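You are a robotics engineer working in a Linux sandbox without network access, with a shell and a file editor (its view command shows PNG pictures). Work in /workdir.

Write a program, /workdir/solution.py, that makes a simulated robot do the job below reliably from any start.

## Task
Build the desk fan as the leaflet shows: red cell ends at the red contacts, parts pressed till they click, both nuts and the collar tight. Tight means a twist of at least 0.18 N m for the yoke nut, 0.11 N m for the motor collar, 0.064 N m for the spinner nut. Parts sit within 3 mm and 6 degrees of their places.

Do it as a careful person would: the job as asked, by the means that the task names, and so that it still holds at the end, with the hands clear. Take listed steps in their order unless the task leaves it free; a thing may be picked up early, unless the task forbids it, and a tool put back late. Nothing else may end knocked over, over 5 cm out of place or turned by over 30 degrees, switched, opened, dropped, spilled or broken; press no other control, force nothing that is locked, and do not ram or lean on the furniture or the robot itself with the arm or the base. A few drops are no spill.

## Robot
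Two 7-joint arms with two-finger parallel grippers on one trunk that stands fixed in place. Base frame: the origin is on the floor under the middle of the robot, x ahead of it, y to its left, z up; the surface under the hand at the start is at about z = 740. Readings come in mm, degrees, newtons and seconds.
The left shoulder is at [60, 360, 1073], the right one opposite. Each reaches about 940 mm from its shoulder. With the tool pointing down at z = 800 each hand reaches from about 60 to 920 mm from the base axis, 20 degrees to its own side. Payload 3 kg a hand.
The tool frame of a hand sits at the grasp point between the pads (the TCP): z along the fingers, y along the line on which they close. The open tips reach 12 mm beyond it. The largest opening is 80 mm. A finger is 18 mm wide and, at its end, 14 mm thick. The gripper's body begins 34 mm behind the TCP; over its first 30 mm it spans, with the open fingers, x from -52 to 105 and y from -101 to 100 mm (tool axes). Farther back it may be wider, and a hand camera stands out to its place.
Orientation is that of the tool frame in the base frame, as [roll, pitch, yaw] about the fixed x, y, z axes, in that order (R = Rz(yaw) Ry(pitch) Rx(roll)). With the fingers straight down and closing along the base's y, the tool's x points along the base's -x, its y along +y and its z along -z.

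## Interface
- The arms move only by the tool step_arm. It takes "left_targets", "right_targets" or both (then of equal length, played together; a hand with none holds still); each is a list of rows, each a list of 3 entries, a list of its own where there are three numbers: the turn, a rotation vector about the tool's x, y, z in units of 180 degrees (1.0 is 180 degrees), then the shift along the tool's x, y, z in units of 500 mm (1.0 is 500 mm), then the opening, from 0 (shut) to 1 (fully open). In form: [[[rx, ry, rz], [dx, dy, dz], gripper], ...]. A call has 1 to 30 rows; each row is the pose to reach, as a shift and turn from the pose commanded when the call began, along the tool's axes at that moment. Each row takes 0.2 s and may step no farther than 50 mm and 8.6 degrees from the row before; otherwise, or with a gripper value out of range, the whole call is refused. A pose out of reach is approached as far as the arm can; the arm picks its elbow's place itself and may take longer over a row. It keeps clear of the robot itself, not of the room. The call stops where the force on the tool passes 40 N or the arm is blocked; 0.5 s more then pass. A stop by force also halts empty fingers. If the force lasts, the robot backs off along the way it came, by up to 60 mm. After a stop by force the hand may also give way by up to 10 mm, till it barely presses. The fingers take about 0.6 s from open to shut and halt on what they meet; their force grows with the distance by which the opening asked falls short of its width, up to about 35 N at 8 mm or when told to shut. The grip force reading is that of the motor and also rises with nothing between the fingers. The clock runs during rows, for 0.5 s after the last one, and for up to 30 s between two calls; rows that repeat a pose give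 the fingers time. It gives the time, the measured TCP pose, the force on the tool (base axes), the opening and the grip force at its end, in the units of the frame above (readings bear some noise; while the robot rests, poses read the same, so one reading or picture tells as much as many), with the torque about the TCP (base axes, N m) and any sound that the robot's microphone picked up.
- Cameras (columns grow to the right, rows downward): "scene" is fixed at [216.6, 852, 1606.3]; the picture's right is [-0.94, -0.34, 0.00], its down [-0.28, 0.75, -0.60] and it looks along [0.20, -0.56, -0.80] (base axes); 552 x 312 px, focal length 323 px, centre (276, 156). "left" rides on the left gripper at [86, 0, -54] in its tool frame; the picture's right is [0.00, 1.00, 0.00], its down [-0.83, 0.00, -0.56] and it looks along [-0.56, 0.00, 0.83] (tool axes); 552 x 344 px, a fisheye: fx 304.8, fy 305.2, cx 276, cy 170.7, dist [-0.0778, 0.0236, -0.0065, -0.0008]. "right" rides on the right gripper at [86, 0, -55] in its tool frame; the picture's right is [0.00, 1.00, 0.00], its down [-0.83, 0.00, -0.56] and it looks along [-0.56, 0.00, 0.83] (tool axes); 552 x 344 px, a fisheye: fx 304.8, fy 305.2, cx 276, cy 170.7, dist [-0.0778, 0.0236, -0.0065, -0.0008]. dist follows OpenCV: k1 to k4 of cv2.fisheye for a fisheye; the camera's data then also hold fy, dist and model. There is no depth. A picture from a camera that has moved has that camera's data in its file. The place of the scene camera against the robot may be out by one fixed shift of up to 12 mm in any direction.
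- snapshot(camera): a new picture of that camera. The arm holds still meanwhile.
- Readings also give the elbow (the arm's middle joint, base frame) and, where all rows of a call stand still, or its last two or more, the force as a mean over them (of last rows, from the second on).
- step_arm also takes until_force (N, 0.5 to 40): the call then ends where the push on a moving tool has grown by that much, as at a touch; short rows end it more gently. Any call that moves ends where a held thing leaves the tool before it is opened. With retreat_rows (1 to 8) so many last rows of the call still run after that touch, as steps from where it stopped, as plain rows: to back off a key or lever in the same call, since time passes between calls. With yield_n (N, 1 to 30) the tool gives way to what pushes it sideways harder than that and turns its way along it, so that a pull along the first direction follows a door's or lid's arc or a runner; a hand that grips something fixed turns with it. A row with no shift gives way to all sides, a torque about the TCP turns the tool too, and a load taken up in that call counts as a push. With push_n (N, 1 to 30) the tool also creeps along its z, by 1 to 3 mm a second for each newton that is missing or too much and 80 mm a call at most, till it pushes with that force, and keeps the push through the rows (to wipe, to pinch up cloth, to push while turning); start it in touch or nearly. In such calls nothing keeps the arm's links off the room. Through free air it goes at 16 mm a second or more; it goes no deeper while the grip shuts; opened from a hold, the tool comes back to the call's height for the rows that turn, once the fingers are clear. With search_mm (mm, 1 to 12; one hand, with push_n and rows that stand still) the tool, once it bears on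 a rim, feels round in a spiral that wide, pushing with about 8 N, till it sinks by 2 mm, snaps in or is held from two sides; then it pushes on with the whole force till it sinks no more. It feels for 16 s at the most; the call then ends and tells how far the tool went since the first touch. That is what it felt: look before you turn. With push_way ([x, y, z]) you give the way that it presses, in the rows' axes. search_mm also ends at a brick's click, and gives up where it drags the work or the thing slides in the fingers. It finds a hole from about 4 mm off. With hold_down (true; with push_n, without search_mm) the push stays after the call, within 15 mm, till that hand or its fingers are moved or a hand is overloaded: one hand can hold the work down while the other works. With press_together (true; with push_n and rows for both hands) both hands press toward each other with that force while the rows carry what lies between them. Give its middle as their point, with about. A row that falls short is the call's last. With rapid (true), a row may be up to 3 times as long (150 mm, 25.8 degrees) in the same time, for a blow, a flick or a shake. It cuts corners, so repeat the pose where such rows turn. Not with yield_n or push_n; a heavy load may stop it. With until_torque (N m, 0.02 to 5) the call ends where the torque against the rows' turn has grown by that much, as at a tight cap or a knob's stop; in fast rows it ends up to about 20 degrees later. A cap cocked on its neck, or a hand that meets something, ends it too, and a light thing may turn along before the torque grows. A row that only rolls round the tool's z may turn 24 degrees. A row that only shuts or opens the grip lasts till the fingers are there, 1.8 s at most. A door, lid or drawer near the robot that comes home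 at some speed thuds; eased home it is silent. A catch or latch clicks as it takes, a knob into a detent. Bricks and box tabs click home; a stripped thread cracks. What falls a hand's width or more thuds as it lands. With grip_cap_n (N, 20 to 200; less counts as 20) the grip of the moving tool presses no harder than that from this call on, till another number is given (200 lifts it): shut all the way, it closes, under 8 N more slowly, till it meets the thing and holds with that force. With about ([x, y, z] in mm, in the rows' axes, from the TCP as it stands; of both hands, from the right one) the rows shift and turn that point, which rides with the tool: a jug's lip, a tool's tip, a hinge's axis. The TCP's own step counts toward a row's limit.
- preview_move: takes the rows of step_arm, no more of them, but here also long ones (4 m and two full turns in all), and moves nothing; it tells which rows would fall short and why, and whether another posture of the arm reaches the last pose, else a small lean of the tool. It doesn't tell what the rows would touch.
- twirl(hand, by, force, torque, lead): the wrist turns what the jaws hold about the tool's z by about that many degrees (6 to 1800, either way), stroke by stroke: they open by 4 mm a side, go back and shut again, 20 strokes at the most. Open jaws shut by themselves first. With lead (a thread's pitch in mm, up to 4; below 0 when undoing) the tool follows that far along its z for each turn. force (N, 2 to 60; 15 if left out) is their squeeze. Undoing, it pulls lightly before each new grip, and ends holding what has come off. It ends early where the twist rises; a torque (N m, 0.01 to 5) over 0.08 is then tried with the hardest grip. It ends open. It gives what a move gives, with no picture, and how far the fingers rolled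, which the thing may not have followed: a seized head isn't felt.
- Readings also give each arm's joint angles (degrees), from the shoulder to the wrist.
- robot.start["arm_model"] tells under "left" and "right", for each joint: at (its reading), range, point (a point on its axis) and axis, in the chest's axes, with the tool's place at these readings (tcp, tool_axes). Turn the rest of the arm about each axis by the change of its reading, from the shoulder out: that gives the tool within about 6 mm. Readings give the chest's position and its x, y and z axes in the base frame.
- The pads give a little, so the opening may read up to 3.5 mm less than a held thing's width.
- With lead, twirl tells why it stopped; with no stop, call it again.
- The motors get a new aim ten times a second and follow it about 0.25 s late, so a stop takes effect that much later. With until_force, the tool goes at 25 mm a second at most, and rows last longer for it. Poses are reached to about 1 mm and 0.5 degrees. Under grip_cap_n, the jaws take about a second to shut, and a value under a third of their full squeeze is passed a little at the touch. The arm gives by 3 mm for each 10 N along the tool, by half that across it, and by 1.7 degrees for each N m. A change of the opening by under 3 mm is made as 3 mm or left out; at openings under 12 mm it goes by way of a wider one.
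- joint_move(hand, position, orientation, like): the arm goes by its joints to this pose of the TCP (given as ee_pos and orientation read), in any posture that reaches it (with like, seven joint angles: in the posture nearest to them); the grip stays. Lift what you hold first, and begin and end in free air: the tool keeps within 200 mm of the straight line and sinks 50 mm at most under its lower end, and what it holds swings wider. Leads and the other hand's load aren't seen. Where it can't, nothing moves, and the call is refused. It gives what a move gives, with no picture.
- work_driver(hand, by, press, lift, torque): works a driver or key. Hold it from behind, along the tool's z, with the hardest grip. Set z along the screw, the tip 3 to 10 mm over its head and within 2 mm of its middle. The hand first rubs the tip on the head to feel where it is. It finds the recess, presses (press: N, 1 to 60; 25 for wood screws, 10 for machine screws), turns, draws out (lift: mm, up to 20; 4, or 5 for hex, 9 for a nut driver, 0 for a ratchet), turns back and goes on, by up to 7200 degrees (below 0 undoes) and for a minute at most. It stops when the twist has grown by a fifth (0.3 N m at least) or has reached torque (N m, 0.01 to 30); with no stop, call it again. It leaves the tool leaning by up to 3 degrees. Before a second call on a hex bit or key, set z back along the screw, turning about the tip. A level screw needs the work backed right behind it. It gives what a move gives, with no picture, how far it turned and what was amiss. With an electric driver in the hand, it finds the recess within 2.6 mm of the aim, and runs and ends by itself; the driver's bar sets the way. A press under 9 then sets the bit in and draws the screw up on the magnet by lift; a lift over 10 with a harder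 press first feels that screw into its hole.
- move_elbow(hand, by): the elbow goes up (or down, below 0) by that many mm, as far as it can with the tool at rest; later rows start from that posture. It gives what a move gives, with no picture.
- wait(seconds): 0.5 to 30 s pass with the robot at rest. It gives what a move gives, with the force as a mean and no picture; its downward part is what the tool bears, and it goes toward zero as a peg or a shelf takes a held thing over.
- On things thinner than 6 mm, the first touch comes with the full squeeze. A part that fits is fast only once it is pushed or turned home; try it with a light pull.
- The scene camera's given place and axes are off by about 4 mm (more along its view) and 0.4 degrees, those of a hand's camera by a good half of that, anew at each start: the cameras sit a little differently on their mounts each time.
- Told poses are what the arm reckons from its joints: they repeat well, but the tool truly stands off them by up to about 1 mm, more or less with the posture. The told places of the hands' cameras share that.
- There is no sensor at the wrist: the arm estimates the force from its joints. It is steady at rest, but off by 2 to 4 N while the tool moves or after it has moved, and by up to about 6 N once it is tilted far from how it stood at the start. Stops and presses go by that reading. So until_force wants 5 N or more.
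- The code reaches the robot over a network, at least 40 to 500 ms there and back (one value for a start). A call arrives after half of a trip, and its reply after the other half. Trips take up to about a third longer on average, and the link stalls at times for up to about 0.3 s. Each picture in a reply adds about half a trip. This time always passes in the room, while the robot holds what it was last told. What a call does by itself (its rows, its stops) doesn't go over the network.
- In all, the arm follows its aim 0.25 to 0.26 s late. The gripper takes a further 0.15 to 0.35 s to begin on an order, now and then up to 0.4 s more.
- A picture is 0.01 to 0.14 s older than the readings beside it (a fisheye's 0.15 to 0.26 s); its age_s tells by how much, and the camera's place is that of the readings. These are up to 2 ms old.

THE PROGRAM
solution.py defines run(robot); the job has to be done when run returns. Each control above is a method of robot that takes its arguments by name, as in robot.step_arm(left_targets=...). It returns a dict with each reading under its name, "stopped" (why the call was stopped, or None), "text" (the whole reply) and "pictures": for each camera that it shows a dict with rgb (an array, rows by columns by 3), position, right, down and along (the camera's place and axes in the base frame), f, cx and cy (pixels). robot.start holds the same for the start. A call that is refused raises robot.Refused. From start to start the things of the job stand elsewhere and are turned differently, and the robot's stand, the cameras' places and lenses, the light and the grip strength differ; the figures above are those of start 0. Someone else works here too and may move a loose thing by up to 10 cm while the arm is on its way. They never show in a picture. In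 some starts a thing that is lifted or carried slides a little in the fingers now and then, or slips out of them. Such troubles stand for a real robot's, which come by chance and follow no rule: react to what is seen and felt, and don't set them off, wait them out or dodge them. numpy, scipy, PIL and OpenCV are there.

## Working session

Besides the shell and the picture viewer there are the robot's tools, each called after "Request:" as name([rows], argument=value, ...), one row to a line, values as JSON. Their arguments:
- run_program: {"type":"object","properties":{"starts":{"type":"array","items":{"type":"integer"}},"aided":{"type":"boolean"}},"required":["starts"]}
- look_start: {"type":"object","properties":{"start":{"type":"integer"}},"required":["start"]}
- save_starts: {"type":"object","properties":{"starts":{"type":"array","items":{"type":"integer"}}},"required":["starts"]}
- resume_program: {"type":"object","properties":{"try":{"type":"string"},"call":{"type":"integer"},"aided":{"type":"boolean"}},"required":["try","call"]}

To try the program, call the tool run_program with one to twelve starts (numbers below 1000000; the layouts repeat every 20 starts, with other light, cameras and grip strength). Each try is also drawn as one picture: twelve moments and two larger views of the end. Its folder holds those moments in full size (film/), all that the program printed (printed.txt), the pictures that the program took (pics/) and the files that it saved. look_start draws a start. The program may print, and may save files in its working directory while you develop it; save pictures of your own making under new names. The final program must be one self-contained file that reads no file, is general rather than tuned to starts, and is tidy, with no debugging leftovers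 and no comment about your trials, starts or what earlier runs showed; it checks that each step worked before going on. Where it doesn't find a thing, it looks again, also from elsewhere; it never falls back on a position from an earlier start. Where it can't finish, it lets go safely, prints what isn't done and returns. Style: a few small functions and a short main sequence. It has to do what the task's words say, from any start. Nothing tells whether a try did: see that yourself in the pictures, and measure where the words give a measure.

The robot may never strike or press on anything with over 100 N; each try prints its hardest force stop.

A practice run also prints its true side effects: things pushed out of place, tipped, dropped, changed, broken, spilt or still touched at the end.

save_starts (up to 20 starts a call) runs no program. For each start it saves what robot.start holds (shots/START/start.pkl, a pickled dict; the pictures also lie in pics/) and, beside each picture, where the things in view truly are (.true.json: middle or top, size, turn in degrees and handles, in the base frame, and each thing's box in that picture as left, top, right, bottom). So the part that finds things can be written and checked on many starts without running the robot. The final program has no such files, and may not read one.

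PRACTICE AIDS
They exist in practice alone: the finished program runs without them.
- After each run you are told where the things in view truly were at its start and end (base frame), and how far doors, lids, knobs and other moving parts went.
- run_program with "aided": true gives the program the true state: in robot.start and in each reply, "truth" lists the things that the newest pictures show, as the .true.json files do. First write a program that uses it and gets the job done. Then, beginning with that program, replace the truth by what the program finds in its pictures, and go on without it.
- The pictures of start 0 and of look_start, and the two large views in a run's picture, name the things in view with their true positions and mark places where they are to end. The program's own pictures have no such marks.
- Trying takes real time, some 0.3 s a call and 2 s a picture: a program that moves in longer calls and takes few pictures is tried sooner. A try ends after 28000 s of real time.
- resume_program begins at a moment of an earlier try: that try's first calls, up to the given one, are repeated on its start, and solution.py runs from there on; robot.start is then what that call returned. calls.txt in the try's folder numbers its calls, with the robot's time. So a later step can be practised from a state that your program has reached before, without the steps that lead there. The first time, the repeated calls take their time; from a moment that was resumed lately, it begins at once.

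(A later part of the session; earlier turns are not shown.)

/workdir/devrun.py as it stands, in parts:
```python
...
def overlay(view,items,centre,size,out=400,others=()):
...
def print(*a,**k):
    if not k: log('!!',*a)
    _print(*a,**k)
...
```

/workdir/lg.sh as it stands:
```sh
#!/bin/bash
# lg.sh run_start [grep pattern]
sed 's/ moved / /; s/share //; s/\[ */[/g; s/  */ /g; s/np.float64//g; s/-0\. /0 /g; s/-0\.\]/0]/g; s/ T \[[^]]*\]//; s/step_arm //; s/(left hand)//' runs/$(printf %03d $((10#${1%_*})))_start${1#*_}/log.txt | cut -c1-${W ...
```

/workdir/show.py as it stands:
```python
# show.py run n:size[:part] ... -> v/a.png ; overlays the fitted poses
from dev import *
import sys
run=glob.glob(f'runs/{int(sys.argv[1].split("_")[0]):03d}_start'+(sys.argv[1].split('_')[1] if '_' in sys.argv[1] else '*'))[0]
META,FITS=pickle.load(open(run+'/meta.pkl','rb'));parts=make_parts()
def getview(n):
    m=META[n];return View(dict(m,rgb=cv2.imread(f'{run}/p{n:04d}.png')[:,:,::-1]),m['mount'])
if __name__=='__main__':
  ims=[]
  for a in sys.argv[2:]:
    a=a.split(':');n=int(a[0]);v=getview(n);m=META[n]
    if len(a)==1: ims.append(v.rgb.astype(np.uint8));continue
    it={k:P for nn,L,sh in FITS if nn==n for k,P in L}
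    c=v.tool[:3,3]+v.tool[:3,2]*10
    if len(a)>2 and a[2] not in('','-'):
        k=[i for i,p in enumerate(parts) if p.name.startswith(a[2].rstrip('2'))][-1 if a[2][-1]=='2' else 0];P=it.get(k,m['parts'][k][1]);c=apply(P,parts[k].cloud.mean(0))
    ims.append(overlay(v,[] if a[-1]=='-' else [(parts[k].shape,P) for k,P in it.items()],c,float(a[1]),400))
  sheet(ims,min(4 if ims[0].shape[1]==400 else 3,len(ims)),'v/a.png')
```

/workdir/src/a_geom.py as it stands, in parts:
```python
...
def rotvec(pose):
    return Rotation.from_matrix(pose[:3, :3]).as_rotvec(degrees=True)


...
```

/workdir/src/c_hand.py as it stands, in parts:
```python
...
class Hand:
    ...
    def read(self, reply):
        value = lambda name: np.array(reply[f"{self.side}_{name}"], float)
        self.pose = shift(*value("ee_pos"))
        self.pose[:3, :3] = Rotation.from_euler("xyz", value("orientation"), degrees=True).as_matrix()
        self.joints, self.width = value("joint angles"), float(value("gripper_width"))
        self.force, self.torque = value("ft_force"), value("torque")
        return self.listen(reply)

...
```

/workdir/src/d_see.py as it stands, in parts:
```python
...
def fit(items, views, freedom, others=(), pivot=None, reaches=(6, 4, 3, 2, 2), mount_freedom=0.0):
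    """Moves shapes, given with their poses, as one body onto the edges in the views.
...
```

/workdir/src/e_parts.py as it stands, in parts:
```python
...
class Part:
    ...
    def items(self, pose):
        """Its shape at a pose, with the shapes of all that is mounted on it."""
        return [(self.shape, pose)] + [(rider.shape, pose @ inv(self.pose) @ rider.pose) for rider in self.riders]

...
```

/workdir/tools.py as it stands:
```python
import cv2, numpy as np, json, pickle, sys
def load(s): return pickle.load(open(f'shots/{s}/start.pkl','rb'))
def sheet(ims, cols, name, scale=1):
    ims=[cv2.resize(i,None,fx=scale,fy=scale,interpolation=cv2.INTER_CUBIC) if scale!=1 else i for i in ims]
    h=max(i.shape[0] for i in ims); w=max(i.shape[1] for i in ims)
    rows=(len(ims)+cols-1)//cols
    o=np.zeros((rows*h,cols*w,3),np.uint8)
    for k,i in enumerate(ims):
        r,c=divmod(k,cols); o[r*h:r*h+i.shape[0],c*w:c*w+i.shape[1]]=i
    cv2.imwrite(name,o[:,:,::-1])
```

```bash
cd /workdir; ./lg.sh 29_55 | head -120
```

```text
!! Setback: not found: yoke
 fit calibrate 59 guard 0.89 [1.6 0.1 0. ] [0. 0 0.] 
 fit calibrate 59 guard 0.79 [0 0. 0.] [0. 0 0.] 
 fit calibrate 59 guard 0.93 [0 0. 0.] [0. 0 0.] 
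 fit calibrate 71 foot 0.71 [1.1 0.2 0. ] [0. 0. -0.3] err [-0.3 0.9 0.4] y-0.4
 fit calibrate 71 foot 0.76 [0 0 0] [0 0 0] 15s err [-0.3 0.8 0.4] y-0.4
 fit calibrate 71 foot 0.82 [0 0. 0.] [0. 0. 0.] err [-0.3 0.8 0.4] y-0.4
== state before board call 105 t 221.10
 fit inspect 107 board 0.55 [0.8 -1.3 0 ] [0 0. 2.6] 6s err [-0.6 1. -0.1] y0.1 tilt101
 pick board left tilt -30 47 [371.6 33. ]
 fit pick 115 board 0.33 [1.4 -1.2 0 ] [0. 0. -0.8] err [0.8 -0.4 -0.1] y-0.7 tilt101
 fit pick 119 board 0.52 [1.4 -0.2 0 ] [0. 0 1.5] err [2.3 -0.3 -0.1] y-0.2 tilt101
 width 51.00
 fit inspect 129 board 0.57 [-1.8 -2. 0 ] [0. 0 -3.6] 5s err [0.2 1. 1. ] y-0.5
 pick board left tilt 0 0 home
 fit pick 135 board 0.51 [-0.2 0.9 0 ] [0 0. -0.2] err [0.1 1.9 1. ] y-0.6
 fit pick 139 board 0.60 [0.5 0.6 0 ] [0. 0. -0.6] err [-0.4 2.5 0 ] y-1.2
 width 48.80
 fit line_up 142 board 0.45 [0 0.1 -0.1] [0 0 0.] err [1.2 1.9 -0.1] y-1.4
 fit line_up 142 foot 0.76 [0.6 -0.8 0 ] [0. 0. 0] err [0. 1.2 0.4] y0.1
 # 150 {'heard': 'snap'}
 fit follow_foot 155 foot 1 0.81 [-1.5 -0.8 0. ] [0. 0. 0.2] err [-0.4 0.4 0.4] y0.2
 fit confirm 155 board 0.81 [-0.1 -0.2 -0.5] [0. 0. 0.8] err [-0.3 0.4 -1.1] y0.1
 seat board [-0.1 -44. 8.9] 0.80
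== state before cell call 157 t 342.50
 fit inspect 159 cell 0.79 [-0.6 -0.7 4.3] [0. 0. 0.2] err [-1. 0.4 -0.1] y-0.2 tilt8
 pick cell left tilt 15 15 [514. 278.]
 fit pick 163 cell 0.62 [0.1 0.6 0 ] [0 0. 0.3] err [-0.9 1. -0.1] y0.1 tilt8
 fit pick 167 cell 0.90 [-0.4 -0.3 0 ] [0. 0 -0.4] err [-0.3 0.7 -0.1] y-0.3 tilt8
 width 64.00
 fit inspect 176 cell 0.47 [-1.6 2.3 0. ] [0. 0. -0.3] err [-0.6 0.2 0.6] y0.5 tilt14
 pick cell left tilt 0 0 home
 fit pick 180 cell 0.70 [0.1 -0.6 0. ] [0 0. -0.3] err [-0.5 -0.4 0.6] y0.2 tilt14
 fit pick 184 cell 0.90 [-0.6 -0.9 0 ] [0 0. -0.5] err [-1.1 -1.3 0.6] y-0.3 tilt14
 width 64.00
 fit line_up 187 cell 0.67 [0. -0.2 0.2] [0 0. 0.] err [-0.6 1.6 0.4] y-0.8 tilt14
 fit line_up 187 foot 1 0.69 [0.2 -0.1 0 ] [0. 0 0.] err [-0.3 0.3 0.4] y0.3
 # 197 {'stopped': 'row 1 : touch', 'heard': 'snap'}
 fit follow_foot 202 foot 2 0.78 [-0.3 -0.7 0 ] [0. 0 -0.4] err [-0.5 0.6 0.4] y-0.1
 fit confirm 202 cell 0.65 [0. -0.1 -0.4] [0. 0 0.4] err [-0.7 1.1 -1.6] y-0.7 tilt34
 seat cell [-35.1 4.1 13. ] -0.00
== state before cell call 204 t 412.40
 fit inspect 206 cell 0.65 [-0.8 0 4.3] [0 0. 0.3] err [-0.3 0.7 -0.1] y-0.1 tilt8
 pick cell left tilt 15 15 [514. 278.]
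 fit pick 210 cell 0.74 [-0.2 0 0. ] [0 0. 0.] err [-0.5 0.6 -0.1] y-0.0 tilt8
 fit pick 214 cell 0.94 [-0.4 0.1 0 ] [0 0. 0.1] err [0.1 0.7 -0.1] y0.1 tilt8
 width 64.00
 fit inspect 223 cell 0.49 [-0.8 3.9 0. ] [0. 0 -0.2] err [-0.8 -0.2 0.6] y-0.3 tilt16
 pick cell left tilt 0 0 home
 fit pick 227 cell 0.63 [0.2 -0.2 0. ] [0 0. 0.4] err [-0.6 -0.3 0.6] y0.1 tilt16
 fit pick 231 cell 0.94 [0. -1.1 0 ] [0 0. -0.5] err [-0.6 -1.5 0.6] y-0.4 tilt16
 width 64.00
 fit line_up 234 cell 0.74 [0 -0.1 -0.2] [0. 0 0] err [-1.4 2.2 0.1] y-0.4 tilt16
 fit line_up 234 foot 2 0.70 [-0.2 -0.4 0 ] [0. 0 0.] err [-0.7 0.2 0.4] y-0.1
 # 244 {'stopped': 'row 1 : touch', 'heard': 'snap'}
 fit follow_foot 249 foot 3 0.77 [-0.1 -0.8 0 ] [0. 0 0.3] err [-0.8 0.3 0.4] y0.2
 fit confirm 249 cell 0.75 [-0.1 0.1 -0.5] [0 0. -0.2] err [-0.8 1.2 -1.7] y0.0 tilt34
 seat cell [35.1 4. 12.9] 0.00
== state before weight call 251 t 481.40
 fit inspect 253 weight 0.73 [-0.2 -0.6 0 ] [0 0 0.] err [-1.4 0.5 0.3]
 pick weight left tilt 45 45 home
 fit pick 257 weight 0.90 [-0.1 -0.2 0 ] [0 0 0.] err [-1.5 0.4 0.3]
 fit pick 261 weight 0.61 [-0.9 -0.3 0 ] [0 0. 0] err [-1.4 0.1 0.3]
 width 36.10
 fit line_up 264 weight 0.73 [0 0.4 0.4] [0 0 0] err [-0.4 0.5 0. ] tilt1
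 fit line_up 264 foot 3 0.76 [-0.1 0.8 0. ] [0. 0 0.] err [-1. 1.1 0.4] y0.2
 fit follow_foot 273 foot 4 0.74 [-0.1 -0.6 0 ] [0 0 0] err [-1.1 0.5 0.4] y0.2
 fit confirm 273 weight 0.73 [0.2 0.5 -1.2] [0 0. 0] err [0.1 1. -1.7]
 seat weight [0.3 -0.5 4. ] 45.00
== state before cover call 275 t 516.70
 fit inspect 277 cover 0.74 [-1.1 -0.5 0 ] [0 0. -0.7] 5s err [-0.6 0.3 -0.4] y-0.2
 pick cover left tilt 30 30 home
 fit pick 281 cover 0.70 [-0.2 0. 0 ] [0. 0 0.] err [-0.8 0.3 -0.4] y-0.2
 fit pick 285 cover 0.71 [0 -0.7 0 ] [0 0 0.3] err [-0.8 0.6 -0.4] y0.1
 width 27.00
 fit line_up 288 cover 0.73 [-0.2 0.1 0.3] [0 -0.8 0 ] err [0.6 1.1 -0.7] y0.1
 fit line_up 288 foot 4 0.00 [0. 0. 0] [0. 0. 0.] err [-1.1 0.5 0.4] y0.2
!! Setback: the foot is not where it should be
== state before cover call 322 t 585.50
 fit inspect 324 cover 0.65 [-0.7 -0.4 0. ] [0. 0 0.7] 5s err [0 0.5 -0.4] y-0.3
 pick cover left tilt 15 15 home
 fit pick 328 cover 0.55 [-0.6 -0.3 0 ] [0. 0. 0.2] err [-0.6 0.2 -0.4] y-0.2
 fit pick 332 cover 0.72 [0.3 -0.3 0 ] [0 0 0.1] err [-0.2 -0.1 -0.4] y-0.1
 width 27.00
 fit line_up 335 cover 0.73 [-0.1 0.1 0.3] [0 0 0] err [-0.6 0.7 0 ] y-0.2
 fit line_up 335 foot 4 1.00 [-0.1 -0.1 0. ] [0. 0 0] err [-1. 1.1 0.4] y0.5
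 # 342 {'heard': 'snap'}
 fit follow_foot 347 foot 5 0.79 [-0.3 0. 0 ] [0 0. -0.8] err [-0.4 1.1 0.4] y-0.3
 fit confirm 347 cover 0.89 [0.1 0. -0.7] [0. 0 0] err [-0.2 1.1 -0.9] y-0.4
 seat cover [-0.1 -0.1 11.5] -0.00
== state before button call 349 t 658.60
 fit inspect 351 button 0.31 [1. 0.3 0 ] [0. 0. 0.] err [-0.3 0.4 0.4]
 pick button left tilt 15 15 home
 fit pick 355 button 0.39 [-0.4 1.1 0 ] [0. 0 0.] err [-0.6 1.6 0.4]
 fit pick 359 button 0.75 [-0.3 0.6 0 ] [0. 0. 0] err [-1. 2.2 0.4]
 width 11.40
 fit line_up 362 button 0.69 [0. 0. 0.4] [0 0. 0.] err [0.1 2.6 0 ] tilt1
 fit line_up 362 foot 5 0.62 [-0.1 0 0 ] [0 0 0.] err [-0.5 1.1 0.4] y-0.3
 # 368 {'stopped': 'row 5 : it sank and bears again, or is held from two sides', 'the left tool went since the first touch': [-0.8, 3.4, -6.0]}
!! Setback: the button did not click
== state before button call 404 t 739.00
 fit inspect 406 button 0.16 [-0.2 2.2 0 ] [0 0 0] err [-0.3 1.3 -0.5]
!! Setback: the button is not where it should be
== state before button call 437 t 813.20
 fit inspect 439 button 0.41 [-0.1 -1.1 0. ] [0 0. 0.] 
!! Setback: there is no way to grip the button
== state before button call 470 t 891.90
 fit inspect 472 button 0.23 [-0.4 1.2 0. ] [0 0 0] 
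!! Setback: the button is not where it should be
== state before button call 505 t 967.50
 fit inspect 507 button 0.07 [1. 3.1 0. ] [0 0. 0] err [-151. 348.9 -31.6]
!! Setback: the button is not where it should be
== state before button call 538 t 1040.70
 fit inspect 540 button 0.50 [0.3 -1.7 0 ] [0. 0. 0.] 
!! Setback: there is no way to grip the button
== state before button call 571 t 1119.20
 fit inspect 573 button 0.35 [0.1 -0.1 0. ] [0. 0. 0.] 
!! Setback: there is no way to grip the button
Traceback (most recent call last):
 File "solution.py", line 1450, in run
```

```bash
cd /workdir; ./lg.sh 29_41 | head -40; grep -n "" runs/029_start41/detail.txt | sed -n 14,40p | cut -c1-220
```

```text
 fit calibrate 30 guard 0.84 [-2.1 0.8 0 ] [0 0 0] 
 fit calibrate 30 guard 0.76 [0. 0 0] [0 0. 0] 
 fit calibrate 30 guard 0.89 [0 0. 0] [0 0 0] 
 fit calibrate 42 foot 0.72 [-0.1 0.9 0. ] [0 0 0.2] err [-0.2 -0.7 0.4] y-0.8
 fit calibrate 42 foot 0.75 [0.1 0 0 ] [0. 0. 0.2] 14s err [-0.1 -0.7 0.4] y-0.6
 fit calibrate 42 foot 0.86 [0 0 0.] [0 0 0] err [-0.1 -0.7 0.4] y-0.7
== state before board call 76 t 164.80
 fit inspect 78 board 0.58 [1. 0.4 0 ] [0 0. -0.9] 5s err [0. -0.3 -0.1] y-0.6 tilt101
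 pick board right tilt 45 -32 [421.2 57.9]
 # 84 {'right hand out of reach, approached as far as the arm can': 'row 26 (row 26: the arm would meet the other arm; short by 40.0 mm and 0.0 degrees)'}
 # 88 {'right hand out of reach, approached as far as the arm can': 'row 3 (row 3: the arm would meet the other arm; short by 10.0 mm and 0.0 degrees)'}
!! Setback: the arm did not get there
== state before board call 118 t 270.20
 fit inspect 120 board 0.63 [0.7 0.1 0 ] [0 0 -1.6] 4s err [0 -0.1 -0.1] y-0.4 tilt101
 pick board right tilt 45 -32 [421.2 57.9]
 # 126 {'right hand out of reach, approached as far as the arm can': 'row 26 (row 26: the arm would meet the other arm; short by 30.0 mm and 0.0 degrees)'}
 # 130 {'right hand out of reach, approached as far as the arm can': 'row 4 (row 4: the arm would meet the other arm; short by 38.0 mm and 0.0 degrees)'}
!! Setback: the arm did not get there
== state before board call 160 t 378.70
 fit inspect 162 board 0.57 [0.2 -0.3 0 ] [0 0 -2.4] 4s err [-0.1 -0.2 -0.1] y-0.5 tilt101
 pick board right tilt 45 -32 [325.2 -206.1]
 # 168 {'right hand out of reach, approached as far as the arm can': 'row 26 (row 26: the arm would meet the other arm; short by 19.0 mm and 0.0 degrees)'}
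 fit pick 173 board 0.74 [-0.8 -0.7 0 ] [0. 0. 0.1] err [-0.9 -0.9 -0.1] y-0.4 tilt101
!! Setback: the fingers missed the board
== state before board call 206 t 491.90
 fit inspect 208 board 0.59 [1.2 0.7 0 ] [0. 0 -0.7] 5s err [-0.5 -0.3 -0.1] y-0.5 tilt101
 pick board right tilt 45 -32 [325.2 -206.1]
 # 214 {'right hand out of reach, approached as far as the arm can': 'row 26 (row 26: the arm would meet the other arm; short by 10.0 mm and 0.0 degrees)'}
 fit pick 219 board 0.75 [-0.9 -0.4 0 ] [0. 0. 0.1] err [-1.5 -0.8 -0.1] y-0.4 tilt101
!! Setback: the fingers missed the board
== state before board call 252 t 605.60
 fit inspect 254 board 0.62 [0.1 -0.6 0 ] [0 0 -1.9] 6s err [0.3 -0.5 -0.1] y-0.5 tilt101
 pick board right tilt 45 -32 [325.2 -206.1]
 fit pick 262 board 0.72 [-0.7 -0.6 0 ] [0 0. 0.3] err [-0.4 -1.1 -0.1] y-0.3 tilt101
!! Setback: the fingers missed the board
== state before board call 295 t 713.50
 fit inspect 297 board 0.60 [0.5 0.3 0. ] [0. 0 -1.1] 7s err [-0.6 -0.5 -0.1] y-0.3 tilt101
 pick board right tilt 45 -32 [325.3 -206.1]
 fit pick 305 board 0.74 [-0.7 -0.7 0 ] [0. 0. 0] err [-1.2 -1.2 -0.1] y-0.4 tilt101
!! Setback: the fingers missed the board
14:25 34.0 step_arm l 6  [369.8, 519.9, 1049.8] [179.9, -29.9, -179.9] F [-2.7, 1.4, -1.2] T [-0.22, -0.17, 0.23] w 80.1 0.1 
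15:27 66.4 step_arm l 8  [399.8, 540.5, 1100.5] [179.8, 0.1, 179.8] F [-0.7, 2.0, -2.4] T [-0.32, -0.03, 0.02] w 80.1 0.0 
16:28 73.2 step_arm r 30  [541.9, -100.1, 1060.5] [-179.9, -9.9, 38.4] F [-0.4, -0.1, 0.3] T [-0.03, 0.07, 0.22] w 80.1 0.1 
17:29 75.2 step_arm r 7  [542.1, -100.4, 860.1] [-179.9, -9.8, 38.4] F [-1.0, -0.1, -0.3] T [-0.06, -0.05, 0.01] w 80.1 0.1 
18:31 79.2 step_arm r 15  [541.7, -104.0, 860.6] [-179.9, -9.8, -61.6] F [-1.4, 0.0, 0.1] T [-0.11, -0.13, 0.11] w 80.1 0.1 
19:33 82.9 step_arm r 14  [537.8, -103.1, 859.4] [180.0, -9.8, -151.7] F [-0.3, -0.1, 0.0] T [0.06, 0.0, 0.15] w 80.1 0.1 
20:35 84.7 step_arm r 5  [538.7, -102.7, 1050.3] [-180.0, -9.6, -151.7] F [0.5, -1.2, 0.2] T [0.02, -0.02, -0.05] w 80.1 0.0 
21:36 87.8 joint_move r 0  [538.4, -99.3, 1050.5] [180.0, -9.9, 118.2] F [0.3, -0.8, -0.9] T [0.14, 0.17, -0.1] w 80.1 0.0 
22:37 89.9 step_arm r 7  [538.4, -100.0, 859.7] [180.0, -10.0, 118.3] F [-0.2, -1.3, 0.0] T [0.05, 0.2, 0.08] w 80.1 0.1 
23:39 95.5 step_arm r 20  [399.8, -539.7, 1100.4] [179.9, 0.1, 179.9] F [0.1, -1.8, 0.7] T [0.05, 0.13, 0.07] w 80.1 0.0 
24:40 102.2 step_arm l 30  [533.5, 106.4, 980.0] [179.8, -9.9, -38.1] F [0.2, 1.4, -0.1] T [-0.16, 0.22, 0.12] w 80.1 0.1 
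25:41 103.9 step_arm l 5  [533.5, 106.4, 859.7] [179.8, -9.9, -38.0] F [-0.9, 0.5, -1.8] T [-0.26, -0.19, 0.23] w 80.1 0.2 
26:43 107.8 step_arm l 15  [533.2, 110.2, 860.1] [180.0, -10.1, 61.9] F [-1.6, 0.9, -0.7] T [-0.21, 0.03, 0.03] w 80.1 0.0 
27:45 111.5 step_arm l 14  [529.4, 109.2, 860.1] [179.9, -10.2, 151.8] F [-0.7, 0.8, -2.2] T [-0.04, -0.01, 0.06] w 80.1 0.1 
28:47 115.2 step_arm l 14  [530.2, 105.2, 860.2] [179.9, -10.2, -118.2] F [-1.1, 1.5, 0.7] T [-0.27, 0.08, 0.14] w 80.1 0.0 
29:49 125.6 step_arm l 5  [529.7, 105.0, 1049.4] [180.0, -10.1, -118.2] F [0.4, -0.3, -0.5] T [-0.07, 0.16, 0.2] w 80.1 0.0 
30:50 130.4 joint_move l 0  [400.0, 540.1, 1099.6] [-179.8, 0.0, -179.9] F [-0.9, 1.0, -2.0] T [-0.22, -0.11, 0.23] w 80.1 0.1 
31:51 131.4 step_arm l 2  [400.1, 540.0, 1099.5] [-179.8, 0.0, -179.9] F [-1.0, 0.8, -2.0] T [-0.2, -0.13, 0.22] w 80.1 0.0 
32:52 134.7 step_arm r 13  [334.9, -214.5, 1050.3] [179.8, -30.0, -179.7] F [1.7, -0.7, 1.2] T [0.16, 0.19, 0.01] w 80.1 0.0 
33:54 136.8 step_arm r 6  [485.3, -215.4, 1049.9] [-180.0, -25.0, -180.0] F [0.6, -0.4, 0.9] T [-0.05, 0.19, -0.01] w 80.1 0.0 
34:56 138.9 step_arm r 6  [635.0, -215.0, 1050.1] [179.9, -18.2, -179.9] F [0.6, -0.5, -0.6] T [0.04, 0.23, 0.06] w 80.1 0.0 
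35:58 141.6 step_arm r 9  [634.8, 45.5, 1049.9] [-179.9, -18.1, 179.9] F [1.4, -1.8, 0.4] T [0.21, 0.18, -0.02] w 80.1 0.0 
36:60 143.7 step_arm r 6  [484.4, 45.0, 1050.3] [-180.0, -25.1, -180.0] F [2.7, -1.5, 0.1] T [0.25, 0.28, -0.22] w 80.1 0.0 
37:62 145.8 step_arm r 6  [334.3, 45.0, 1049.8] [180.0, -30.0, -179.9] F [0.1, -0.1, 1.4] T [0.07, 0.04, -0.23] w 80.1 0.2 
38:64 150.8 step_arm r 20  [399.7, -540.3, 1100.2] [179.9, 0.2, -179.9] F [-1.1, -0.7, -0.4] T [0.0, 0.12, -0.1] w 80.1 0.0 
39:65 153.6 step_arm l 11  [335.3, 294.6, 1049.8] [-179.9, -30.1, -179.8] F [-0.5, 1.1, -3.4] T [-0.18, 0.21, 0.38] w 80.1 0.1 
40:67 155.7 step_arm l 6  [485.3, 295.0, 1050.2] [-179.9, -24.9, -179.8] F [1.0, 1.4, -1.9] T [-0.22, 0.21, 0.28] w 80.1 0.2 
```

```bash
cd /workdir; awk '$1>=355 && $1<=376' runs/029_start55/detail.txt | cut -c1-260; for s in 41 46 50; do grep -E " w (4|5)[0-9.]+ (2|3|4)[0-9]" runs/029_start$s/detail.txt | head -2 | cut -c1-200; done; python3 show.py 29_55 351:50:button 353:50:button 355:50:button 359:50:button 362:90:button 362:90:button:- 142:120:board 187:120:cell
```

```text
356 673.7 step_arm l 2 {'until_force': 9} [243.4, 125.5, 762.8] [179.8, -14.6, 105.3] F [-0.7, 0.8, 1.1] T [-0.22, -0.16, -0.02] w 23.3 0.1 
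357 674.5 step_arm l 1 {'until_force': 9} [243.5, 125.5, 756.6] [-179.6, -15.5, 104.6] F [-0.2, 0.7, 0.6] T [-0.25, 0.03, 0.02] w 23.3 0.1 
358 675.7 step_arm l 1  [243.6, 125.6, 756.7] [-179.7, -15.5, 104.6] F [-0.1, 0.8, 0.6] T [-0.24, 0.03, 0.02] w 11.4 44.5 
360 676.5 step_arm l 1  [243.4, 125.7, 786.4] [-179.6, -15.5, 104.6] F [-0.5, 1.1, 0.2] T [-0.26, -0.06, -0.11] w 11.4 45.1 
361 679.6 step_arm l 12  [501.4, 147.9, 817.7] [179.9, -14.7, 88.8] F [0.4, 1.4, -0.3] T [-0.21, -0.05, 0.04] w 11.4 44.9 
363 681.0 step_arm l 1 {'until_force': 9} [501.2, 146.8, 805.8] [-180.0, -15.2, 88.3] F [-0.3, 1.3, -0.8] T [-0.13, -0.08, 0.11] w 11.4 45.0 
364 681.8 step_arm l 1 {'until_force': 9} [501.2, 145.9, 797.7] [-179.8, -15.6, 88.2] F [0.5, 1.8, -0.5] T [-0.17, -0.06, 0.11] w 11.4 44.7 
365 682.9 step_arm l 1 {'until_force': 7} [500.9, 146.4, 793.1] [-179.8, -15.6, 88.2] F [0.9, 0.8, 1.1] T [-0.1, 0.06, 0.06] w 11.4 45.0 {'stopped': 'row 1 (left hand): touch'}
366 683.9 step_arm l 1 {'until_force': 7} [500.9, 146.4, 793.0] [-179.8, -15.6, 88.2] F [-0.5, 0.2, 0.4] T [-0.02, -0.02, 0.04] w 11.4 44.5 {'stopped': 'row 1 (left hand): touch'}
367 685.4 step_arm l 5 {'push_n': 10} [501.1, 146.3, 793.0] [-179.9, -15.7, 88.3] F [-3.2, 2.5, 10.6] T [0.04, 0.04, 0.05] w 11.4 44.6 
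368 692.2 step_arm l 5 {'push_n': 12, 'search_mm': 4} [500.3, 149.5, 787.2] [179.5, -14.5, 88.4] F [-0.5, 1.1, 3.6] T [-0.17, -0.04, -0.04] w 11.4 45.3 {'stopped': 'row 5 (left hand): it sank and bears again, or is held from two sides', 'the left tool went sin
369 693.8 step_arm l 5 {'push_n': 12} [500.3, 149.4, 787.1] [179.4, -14.5, 88.4] F [-2.7, 3.4, 12.0] T [-0.17, -0.03, -0.04] w 11.4 45.0 
370 695.3 step_arm l 5 {'push_n': 18} [500.5, 149.2, 787.1] [179.4, -14.5, 88.4] F [-4.4, 4.7, 17.5] T [-0.17, -0.01, -0.05] w 11.4 45.0 
371 696.9 step_arm l 5 {'push_n': 24} [500.7, 149.1, 787.0] [179.4, -14.4, 88.4] F [-5.9, 6.1, 22.9] T [-0.16, 0.01, -0.04] w 11.4 45.1 
372 698.5 step_arm l 5 {'push_n': 30} [501.0, 148.8, 786.7] [179.4, -14.4, 88.5] F [-7.5, 7.5, 30.0] T [-0.16, 0.03, -0.03] w 11.4 45.0 
373 699.2 step_arm l 1  [500.5, 149.4, 788.2] [179.4, -14.5, 88.4] F [1.1, 0.2, 2.7] T [-0.06, -0.03, -0.04] w 11.4 45.0 
374 700.4 step_arm l 1  [500.5, 149.4, 787.9] [179.5, -14.5, 88.4] F [0.1, 1.0, -0.7] T [-0.1, -0.04, -0.03] w 18.5 0.0 
375 701.1 step_arm l 1  [500.3, 149.1, 827.7] [179.4, -14.4, 88.3] F [0.6, 0.3, -0.8] T [-0.05, 0.16, -0.09] w 18.5 0.0 
376 701.9 step_arm l 1  [500.5, 149.3, 827.6] [179.5, -14.5, 88.4] F [0.9, 0.2, -0.1] T [-0.05, 0.19, -0.08] w 18.5 0.1 
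176 451.6 step_arm r 1  [304.9, 195.5, 757.3] [-179.6, -44.8, -51.8] F [-1.5, -0.1, -0.5] T [-0.09, -0.02, 0.27] w 52.8 42.0 
177 452.4 step_arm r 1  [304.9, 195.5, 757.2] [-179.6, -44.8, -51.7] F [-1.6, -0.1, -0.6] T [-0.1, -0.03, 0.27] w 52.8 41.9 
117 315.8 step_arm l 1  [269.5, -148.1, 757.1] [-179.6, -45.0, -149.5] F [-0.4, 1.4, -1.3] T [-0.01, 0.09, 0.03] w 52.8 37.2 
118 316.9 step_arm l 1  [269.5, -148.1, 757.1] [-179.6, -45.0, -149.5] F [-0.3, 1.5, -1.5] T [-0.02, 0.1, 0.03] w 52.8 36.9 
128 327.8 step_arm l 1  [302.3, 136.2, 756.5] [-179.7, -45.0, 16.5] F [-1.0, 0.7, 3.3] T [-0.23, 0.38, -0.34] w 52.8 42.8 
129 328.7 step_arm l 1  [302.3, 136.2, 756.5] [-179.7, -45.0, 16.5] F [-1.1, 0.9, 3.3] T [-0.23, 0.37, -0.35] w 52.8 42.8 
```

View /workdir/v/a.png

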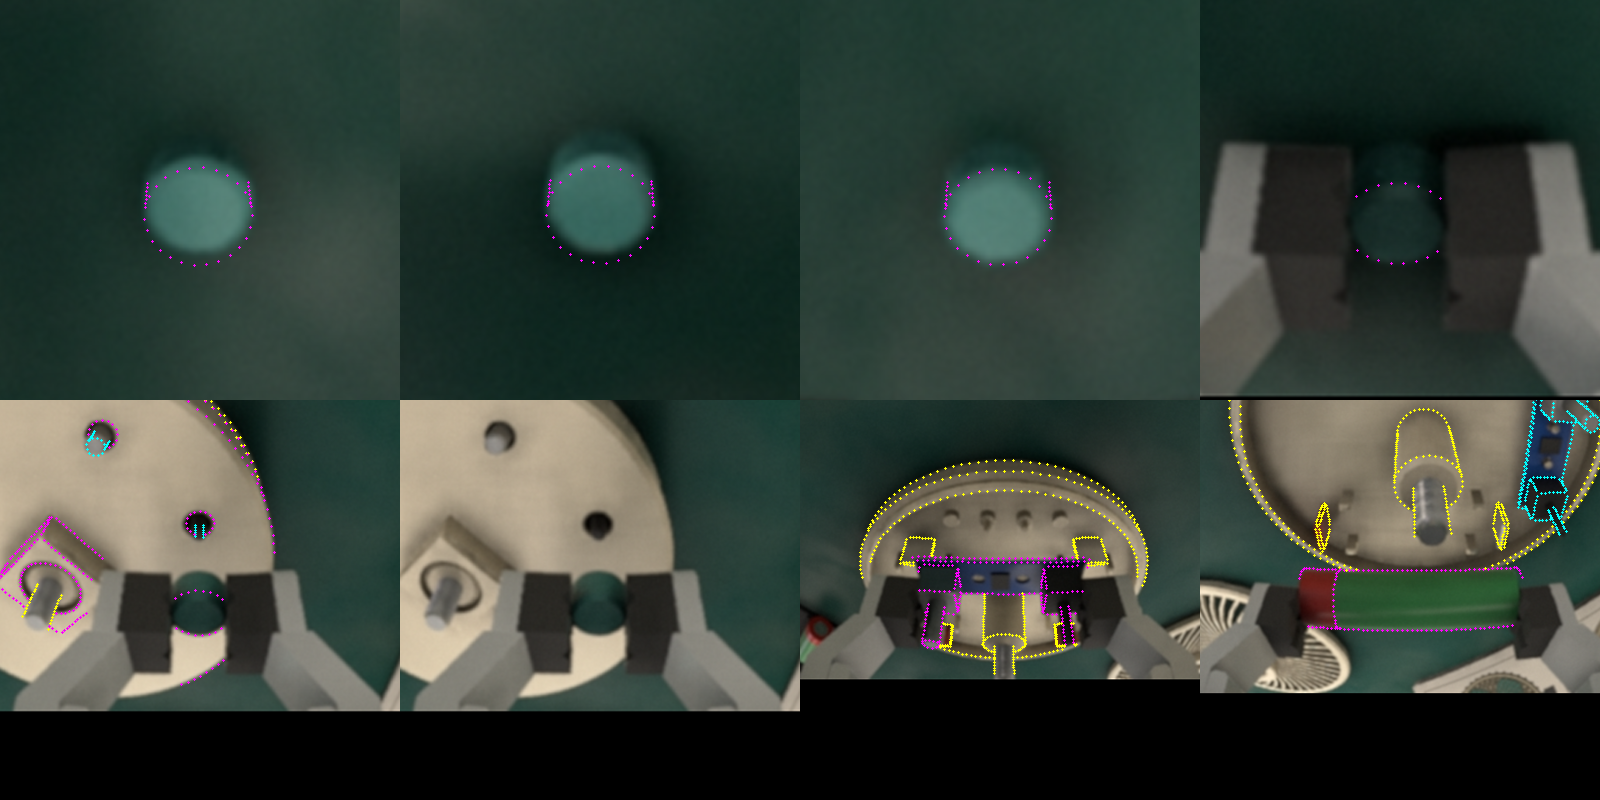

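```bash
cd /workdir; cat dev.py | head -70; cat > tri.py <<'E'
# tri.py RUN_START part n n n ... : z-free fit
from show import *
name=sys.argv[2];k=[i for i,p in enumerate(parts) if p.name.startswith(name)][0];part=parts[k]
for grp in sys.argv[3:]:
    ns=[int(a) for a in grp.split(',')];vs=[getview(n) for n in ns]
    P=[P for nn,L,sh in FITS if nn==ns[0] for kk,P in L if kk==k][-1]
    m,sh=fit([(part.shape,P)],vs,(3,3,3,0,0,0),reaches=(8,6,4,3,2,2))
    print(ns,(m@P)[:3,3].round(2),round(sh,2),[t['centre'] for t in META[ns[0]]['truth'] if name in t['name']])
E
python3 tri.py 29_55 button 351,353 355,359 351,353,355,359; python3 tri.py 29_55 weight 253,255 257,261 253,255,257,261;  python3 tri.py 29_55 cover 277,279 324,326 328,332; python3 -c "
import pickle,numpy as np
from dev import *
M,F=pickle.load(open('runs/029_start55/meta.pkl','rb'))
m=M[351]['mount'];print(m[:3,3],rotvec(m))"
```

```text
import os;os.environ["OMP_NUM_THREADS"]=os.environ["OPENBLAS_NUM_THREADS"]="1"
import pickle,glob,sys
src=''.join(open(f).read() for f in sorted(glob.glob('/workdir/src/[a-y]*_*.py')))
exec(src)
from tools import sheet,load
np.set_printoptions(precision=2,suppress=True,linewidth=200)
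def overlay(view,items,centre,size,out=480,others=()):
    """crop of about size mm around centre with outlines"""
    c=view.project(np.array(centre,float));h=size/2*305/np.linalg.norm(view.eye-centre);s=out/(2*h)
    M=np.array([[s,0,out/2-s*c[0]],[0,s,out/2-s*c[1]]])
    im=cv2.warpAffine(view.rgb,M,(out,out),flags=cv2.INTER_CUBIC).clip(0,255).astype(np.uint8)
    for k,(shape,pose) in enumerate(items):
        P,_=visible_edges(shape,pose,view,[it for j,it in enumerate(items) if j!=k]+list(others))
        for u in (view.project(apply(pose,P))*s+M[:,2]):
            cv2.circle(im,(int(round(u[0])),int(round(u[1]))),1,[(255,0,255),(255,255,0),(0,255,255)][k%3],-1)
    return im
def ortho(view,pose,z,half,px=4,grid=10):
    g=np.arange(-half,half,1/px);X,Y=np.meshgrid(g,-g)
    m=view.project(apply(pose,np.dstack([X,Y,z+0*X]))).astype(np.float32)
    im=cv2.remap(view.rgb,m,None,cv2.INTER_CUBIC).clip(0,255).astype(np.uint8)
    if grid:
      for a in np.arange(-(half//grid)*grid,half,grid):
        for b in np.arange(-(half//grid)*grid,half,grid):
            cv2.circle(im,(int((a+half)*px),int((b+half)*px)),2 if a==0 or b==0 else 1,(255,0,255),-1)
    return im
def fitdims(make,d0,pose,views,free=(5,5,2,0,0,5),mount=0,reaches=(5,4,3,2,2,2,2),sig=3,others=()):
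    """fits the numbers of a shape, with its pose and the mount"""
    d=np.array(d0,float);n=len(d);spread=np.maximum(np.r_[free,np.broadcast_to(mount,6),np.broadcast_to(sig,n)],1e-3);tot=np.zeros(12+n)
    def allpts(d,eye):
        L=[l for s in make(*d) for l in s.outline(eye)];return L
    for reach in reaches:
        R,O,W=[],[],[]
        for v in views:
            eye=apply(inv(pose),v.eye);L=allpts(d,eye);P=np.vstack([l[0] for l in L]);T=np.vstack([l[1] for l in L])
            seen=v.sees(apply(pose,P))
            for s in make(*d): seen&=~s.hides(P,eye)
            for sh,pl in others:
                for s in sh: seen&=~s.hides(apply(inv(pl)@pose,P),apply(inv(pl),v.eye))
            D=[]
            for k in range(n):
                for e in (1e-4,-1e-4):
                    Q=np.vstack([l[0] for l in allpts(d+e*np.eye(n)[k],eye)])
                    if Q.shape==P.shape: break
                D.append((((Q-P)/e)@pose[:3,:3].T)[seen] if Q.shape==P.shape else 0*P[seen])
            P=apply(pose,P[seen]);o,c,nm=find_edges(v,P,T[seen]@pose[:3,:3].T,reach)
            pull=np.stack([((v.project(P+e)-v.project(P-e))*nm).sum(1) for e in np.eye(3)/2],1);ax=v.pose[:3,:3]
            R.append(np.c_[pull,np.radians(np.cross(P-pose[:3,3],pull)),-pull@ax,-np.radians(np.cross(P-v.eye,pull))@ax,np.array([(pull*a).sum(1) for a in D]).T.reshape(len(P),n)]);O.append(o);W.append(c)
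        per=[len(o) for o in O];R,O,W=np.vstack(R),np.concatenate(O),np.concatenate(W);st=np.zeros(12+n)
        for sc in (reach,reach/2,reach/4,reach/4):
            t=W/(1+((O-R@st)/sc)**2)**2;st=np.linalg.solve(R.T@(R*t[:,None])+np.diag(spread**-2.),R.T@(t*O)-tot/spread**2)
        tot+=st;d+=st[12:];pose=shift(*(pose[:3,3]+st[:3]))@turn(*st[3:6])@shift(*-pose[:3,3])@pose
        if np.any(mount):
            for v in views: v.pose=v.pose@shift(*st[6:9])@turn(*st[9:12])
    e=abs(O-R@st)
    print('dims',d,'pose',pose[:3,3],round(heading(pose),2),'med',round(np.median(e[W>.5]),3),'share',round(np.mean((e<1)*np.minimum(1,3*W)),2),'mount',tot[6:12] if np.any(mount) else '')
    return d,pose
[351, 353] [243.75 124.5  737.09] 0.94 [[244.0, 124.0, 745.0]]
[355, 359] [243.48 124.67 738.4 ] 0.89 [[244.0, 124.0, 745.0]]
[351, 353, 355, 359] [243.66 124.46 737.38] 0.85 [[244.0, 124.0, 745.0]]
[253, 255] [277.8  443.56 738.97] 0.83 [[279.0, 443.0, 750.0]]
[257, 261] [277.43 443.18 738.75] 0.72 [[279.0, 443.0, 750.0]]
[253, 255, 257, 261] [277.63 443.45 739.28] 0.7 [[279.0, 443.0, 750.0]]
[277, 279] [319.48 335.32 739.67] 0.88 [[320.0, 335.0, 755.0]]
[324, 326] [320.16 334.5  739.58] 0.85 [[320.0, 334.0, 755.0]]
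[328, 332] [319.71 334.09 739.84] 0.84 [[320.0, 334.0, 755.0]]
[0.92 0.1  3.36] [-0.28 -0.19  0.16]
```

```bash
cd /workdir; ls runs | grep -E "^01[5-9]|^02[0-7]" | tr '\n' ' '; grep -n -i -A14 "button" runs/015_start2*/log.txt | grep -v "fit\|^--" | cut -c1-200 | tail -40; grep -o '"name": "teal button"[^}]*' -r shots/3/*.true.json | head -2; python3 - <<'E'
import pickle
M,F=pickle.load(open('/workdir/runs/029_start55/meta.pkl','rb'))
for n in sorted(M):
    for t in M[n]['truth']:
        if 'button' in t['name'] and n>350 and n<420: print(n,{k:v for k,v in t.items() if k not in('box','name')})
E
```

```text
015_start25 015_start29 015_start33 016_start29 017_start29 018_start29 019_start29 020_start29 021_start29 022_start29 023_start29 024_start29 025_start29 026_start29 027_start29 runs/015_start29/log.txt:97:== state before button call 168 t 301.20
runs/015_start29/log.txt:98:button left tilt 0 0 True plan 0.02 [537.8 292.2 783.6]
runs/015_start29/log.txt-100-   width 0.00
runs/015_start29/log.txt-103-   lined off [-0.  -0.2 -0.1] rot [-0.1 -0.  -0. ] F [-1.5  0.6  0.4] T [ -9. -31.  18.] w 0.00
runs/015_start29/log.txt:104:== state lined button call 179 t 319.60
runs/015_start29/log.txt-105-   # 180 step_arm {'stopped': 'row 1 (left hand): touch'}
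runs/015_start29/log.txt-106-   lowered off [ 0.3 -0.3  4.3] rot [-0.1 -0.  -0. ] F [-0.1  0.8  0.3] T [-16.  -1.  21.] w 0.00
runs/015_start29/log.txt-107-   push 8 off [ 0.3 -0.3  4.1] rot [-0.1 -0.1 -0. ] F [-2.7  1.4  7.4] T [-14.   1.  20.] w 0.00
runs/015_start29/log.txt-108-   push 15 off [ 0.4 -0.3  4. ] rot [-0.1 -0.1 -0. ] F [-5.2  2.  14.9] T [-13.   5.  18.] w 0.00
runs/015_start29/log.txt-109-   push 22 off [ 0.6 -0.3  3.9] rot [-0.2 -0.2  0.1] F [-8.2  2.6 22.7] T [-14.   8.  19.] w 0.00
runs/015_start29/log.txt-110-   push 30 off [ 0.7 -0.4  3.8] rot [-0.2 -0.2  0.1] F [-10.4   3.   30.2] T [-15.  10.  16.] w 0.00
runs/015_start29/log.txt:113:   truth [('foot', [516.0, 250.0, 769.0], 176.0, 0), ('button', [431.0, 157.0, 745.0], 176.0, 0)]
runs/015_start29/log.txt-114-   mine [516.5 249.3 741.5] 175.26
runs/015_start29/log.txt-115-== state before knob call 189 t 332.30
runs/015_start29/log.txt-116-knob left tilt 0 0 True plan 0.02 [501.2 294.9 784.2]
runs/015_start29/log.txt-118-   width 19.80
runs/015_start29/log.txt-121-   lined off [-0.2  0.3 -0.4] rot [-0.2 -0.1 -0.1] F [-0.8  1.4 -0.3] T [-25. -31.  16.] w 19.80
runs/015_start29/log.txt-122-== state lined knob call 200 t 355.10
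runs/015_start29/log.txt-123-   # 201 step_arm {'stopped': 'row 1 (left hand): touch'}
runs/015_start29/log.txt-124-   lowered off [-0.6 -0.2  5.8] rot [-0.2 -0.1 -0.1] F [-0.7 -0.2  0.3] T [-12. -12.  12.] w 19.80
runs/015_start29/log.txt-125-   push 8 off [-0.3 -0.7  2.9] rot [-0.2 -0.4 -0.1] F [-1.3 -1.2  7.2] T [-6. -5.  7.] w 19.80
runs/015_start29/log.txt-126-   # 203 step_arm {'heard': 'snap'}
runs/015_start29/log.txt-127-   push 15 off [-0.6 -0.6  1.6] rot [-0.2 -0.4 -0.1] F [-4.2 -0.2 13.9] T [-2. -2. 17.] w 19.80
351 {'centre': [244.0, 124.0, 745.0], 'size': [13.0, 13.0, 10.0], 'yaw': -139.0, 'tilt': 0, 'foot_top_z': [740.0, 750.0]}
353 {'centre': [244.0, 124.0, 745.0], 'size': [13.0, 13.0, 10.0], 'yaw': -139.0, 'tilt': 0, 'foot_top_z': [740.0, 750.0]}
355 {'centre': [244.0, 124.0, 745.0], 'size': [13.0, 13.0, 10.0], 'yaw': -139.0, 'tilt': 0, 'foot_top_z': [740.0, 750.0]}
359 {'centre': [244.0, 124.0, 745.0], 'size': [13.0, 13.0, 10.0], 'yaw': -139.0, 'tilt': 0, 'foot_top_z': [740.0, 750.0]}
362 {'centre': [501.0, 146.0, 806.0], 'size': [13.0, 13.0, 10.0], 'yaw': -155.0, 'tilt': 1, 'foot_top_z': [801.0, 811.0]}
381 {'centre': [501.0, 148.0, 777.0], 'size': [13.0, 13.0, 10.0], 'yaw': -157.0, 'tilt': 0, 'foot_top_z': [772.0, 782.0]}
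383 {'centre': [501.0, 148.0, 777.0], 'size': [13.0, 13.0, 10.0], 'yaw': -157.0, 'tilt': 0, 'foot_top_z': [772.0, 782.0]}
385 {'centre': [501.0, 148.0, 777.0], 'size': [13.0, 13.0, 10.0], 'yaw': -157.0, 'tilt': 0, 'foot_top_z': [772.0, 782.0]}
387 {'centre': [501.0, 148.0, 777.0], 'size': [13.0, 13.0, 10.0], 'yaw': -157.0, 'tilt': 0, 'foot_top_z': [772.0, 782.0]}
389 {'centre': [501.0, 148.0, 777.0], 'size': [13.0, 13.0, 10.0], 'yaw': -157.0, 'tilt': 0, 'foot_top_z': [772.0, 782.0]}
391 {'centre': [501.0, 148.0, 777.0], 'size': [13.0, 13.0, 10.0], 'yaw': -157.0, 'tilt': 0, 'foot_top_z': [772.0, 782.0]}
394 {'centre': [501.0, 148.0, 777.0], 'size': [13.0, 13.0, 10.0], 'yaw': -157.0, 'tilt': 0, 'foot_top_z': [772.0, 782.0]}
396 {'centre': [501.0, 148.0, 777.0], 'size': [13.0, 13.0, 10.0], 'yaw': -157.0, 'tilt': 0, 'foot_top_z': [772.0, 782.0]}
398 {'centre': [501.0, 148.0, 777.0], 'size': [13.0, 13.0, 10.0], 'yaw': -157.0, 'tilt': 0, 'foot_top_z': [772.0, 782.0]}
400 {'centre': [501.0, 148.0, 777.0], 'size': [13.0, 13.0, 10.0], 'yaw': -157.0, 'tilt': 0, 'foot_top_z': [772.0, 782.0]}
402 {'centre': [501.0, 148.0, 777.0], 'size': [13.0, 13.0, 10.0], 'yaw': -157.0, 'tilt': 0, 'foot_top_z': [772.0, 782.0]}
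404 {'centre': [501.0, 148.0, 777.0], 'size': [13.0, 13.0, 10.0], 'yaw': -157.0, 'tilt': 0, 'foot_top_z': [772.0, 782.0]}
406 {'centre': [501.0, 148.0, 777.0], 'size': [13.0, 13.0, 10.0], 'yaw': -157.0, 'tilt': 0, 'foot_top_z': [772.0, 782.0]}
408 {'centre': [501.0, 148.0, 777.0], 'size': [13.0, 13.0, 10.0], 'yaw': -157.0, 'tilt': 0, 'foot_top_z': [772.0, 782.0]}
414 {'centre': [501.0, 148.0, 777.0], 'size': [13.0, 13.0, 10.0], 'yaw': -157.0, 'tilt': 0, 'foot_top_z': [772.0, 782.0]}
416 {'centre': [501.0, 148.0, 777.0], 'size': [13.0, 13.0, 10.0], 'yaw': -157.0, 'tilt': 0, 'foot_top_z': [772.0, 782.0]}
418 {'centre': [501.0, 148.0, 777.0], 'size': [13.0, 13.0, 10.0], 'yaw': -157.0, 'tilt': 0, 'foot_top_z': [772.0, 782.0]}grep: shots/3/*.true.json: No such file or directory
```

```bash
cd /workdir; python3 show.py 29_55 406:60:button:- 408:60:button:- 439:60:button:- 441:60:button:- 540:60:button:- 542:60:button:- 347:60:board:- 349:60:board:-; ls runs/029_start55; grep -E "^36[5-9]" runs/029_start55/calls.txt | cut -c1-300
```

```text
calls.txt
detail.txt
film
film.png
log.txt
meta.pkl
p0003.png
p0005.png
p0007.png
p0009.png
p0011.png
p0013.png
p0016.png
p0018.png
p0020.png
p0022.png
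p0024.png
p0026.png
p0032.png
p0034.png
p0036.png
p0038.png
p0040.png
p0042.png
p0045.png
p0047.png
p0049.png
p0051.png
p0053.png
p0055.png
p0059.png
p0061.png
p0063.png
p0067.png
p0071.png
p0073.png
p0075.png
p0077.png
p0082.png
p0084.png
p0086.png
p0088.png
p0090.png
p0092.png
p0095.png
p0097.png
p0099.png
p0101.png
p0103.png
p0105.png
p0107.png
p0111.png
p0113.png
p0115.png
p0119.png
p0129.png
p0131.png
p0133.png
p0135.png
p0139.png
p0142.png
p0155.png
p0157.png
p0159.png
p0161.png
p0163.png
p0167.png
p0176.png
p0178.png
p0180.png
p0184.png
p0187.png
p0202.png
p0204.png
p0206.png
p0208.png
p0210.png
p0214.png
p0223.png
p0225.png
p0227.png
p0231.png
p0234.png
p0249.png
p0251.png
p0253.png
p0255.png
p0257.png
p0261.png
p0264.png
p0273.png
p0275.png
p0277.png
p0279.png
p0281.png
p0285.png
p0288.png
p0299.png
p0301.png
p0303.png
p0305.png
p0307.png
p0309.png
p0312.png
p0314.png
p0316.png
p0318.png
p0320.png
p0322.png
p0324.png
p0326.png
p0328.png
p0332.png
p0335.png
p0347.png
p0349.png
p0351.png
p0353.png
p0355.png
p0359.png
p0362.png
p0381.png
p0383.png
p0385.png
p0387.png
p0389.png
p0391.png
p0394.png
p0396.png
p0398.png
p0400.png
p0402.png
p0404.png
p0406.png
p0408.png
p0414.png
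p0416.png
p0418.png
p0420.png
p0422.png
p0424.png
p0427.png
p0429.png
p0431.png
p0433.png
p0435.png
p0437.png
p0439.png
p0441.png
p0447.png
p0449.png
p0451.png
p0453.png
p0455.png
p0457.png
p0460.png
p0462.png
p0464.png
p0466.png
p0468.png
p0470.png
p0472.png
p0474.png
p0482.png
p0484.png
p0486.png
p0488.png
p0490.png
p0492.png
p0495.png
p0497.png
p0499.png
p0501.png
p0503.png
p0505.png
p0507.png
p0509.png
p0515.png
p0517.png
p0519.png
p0521.png
p0523.png
p0525.png
p0528.png
p0530.png
p0532.png
p0534.png
p0536.png
p0538.png
p0540.png
p0542.png
p0548.png
p0550.png
p0552.png
p0554.png
p0556.png
p0558.png
p0561.png
p0563.png
p0565.png
p0567.png
p0569.png
p0571.png
p0573.png
p0575.png
pics
printed.txt
solution.py
state105.pkl
state157.pkl
state204.pkl
state251.pkl
state275.pkl
state322.pkl
state349.pkl
state404.pkl
state437.pkl
state470.pkl
state505.pkl
state538.pkl
state571.pkl
365 682.9 s step_arm
366 683.9 s step_arm
367 685.4 s step_arm
368 692.2 s step_arm
369 693.8 s step_arm
```

```bash
cd /workdir; for s in 25 33; do W=170 ./lg.sh 15_$s | grep -A16 "before button" | grep -v "fit\|mine" | head -16; done; python3 show.py 29_55 381:40:button 347:60:board:- 349:60:board:- 155:70:board >/dev/null; python3 - <<'E'
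import sys;sys.argv=['x','29_55']
exec(open('/workdir/show.py').read().split("if __name__")[0])
ims=[overlay(getview(n),[],np.array([501,148,777.]),60,400) for n in (347,349,394,396)]+[overlay(getview(n),[],np.array([488,161,764.]),70,400) for n in (155,157,202,204)]
sheet(ims,4,'v/a.png')
E
```

```text
== state before button call 166 t 333.90
button left tilt 0 0 True plan 0.02 [555. 299.1 782.7]
 width 12.20
 lined off [0.8 0. 0.4] rot [0.1 0.1 -0.2] F [0.5 0.3 0.8] w 12.20
== state lined button call 177 t 353.40
 # 178 {'stopped': 'row 1 : touch', 'heard': 'snap'}
 lowered off [0.6 0.9 3.6] rot [0.1 0.2 -0.2] F [-0.3 0.7 -4. ] w 12.20
 push 8 off [0.7 0.3 0.6] rot [0. -0.1 -0.2] F [-2.7 2.4 6.6] w 12.20
 push 15 off [0.8 0.3 0.6] rot [0.1 0 -0.2] F [-7.6 2.8 15.2] w 12.20
 push 22 off [0.9 0.3 0.5] rot [0.2 -0.2 -0.2] F [-7.3 3.6 22.8] w 12.20
 push 30 off [1.6 0.2 -0.9] rot [0.2 -0.3 -0.3] F [-8.5 2.4 28.4] w 11.80
 truth [('button', [553.0, 302.0, 776.0], 165.0, 0), ('foot', [593.0, 275.0, 769.0], -100.0, 0)]
```

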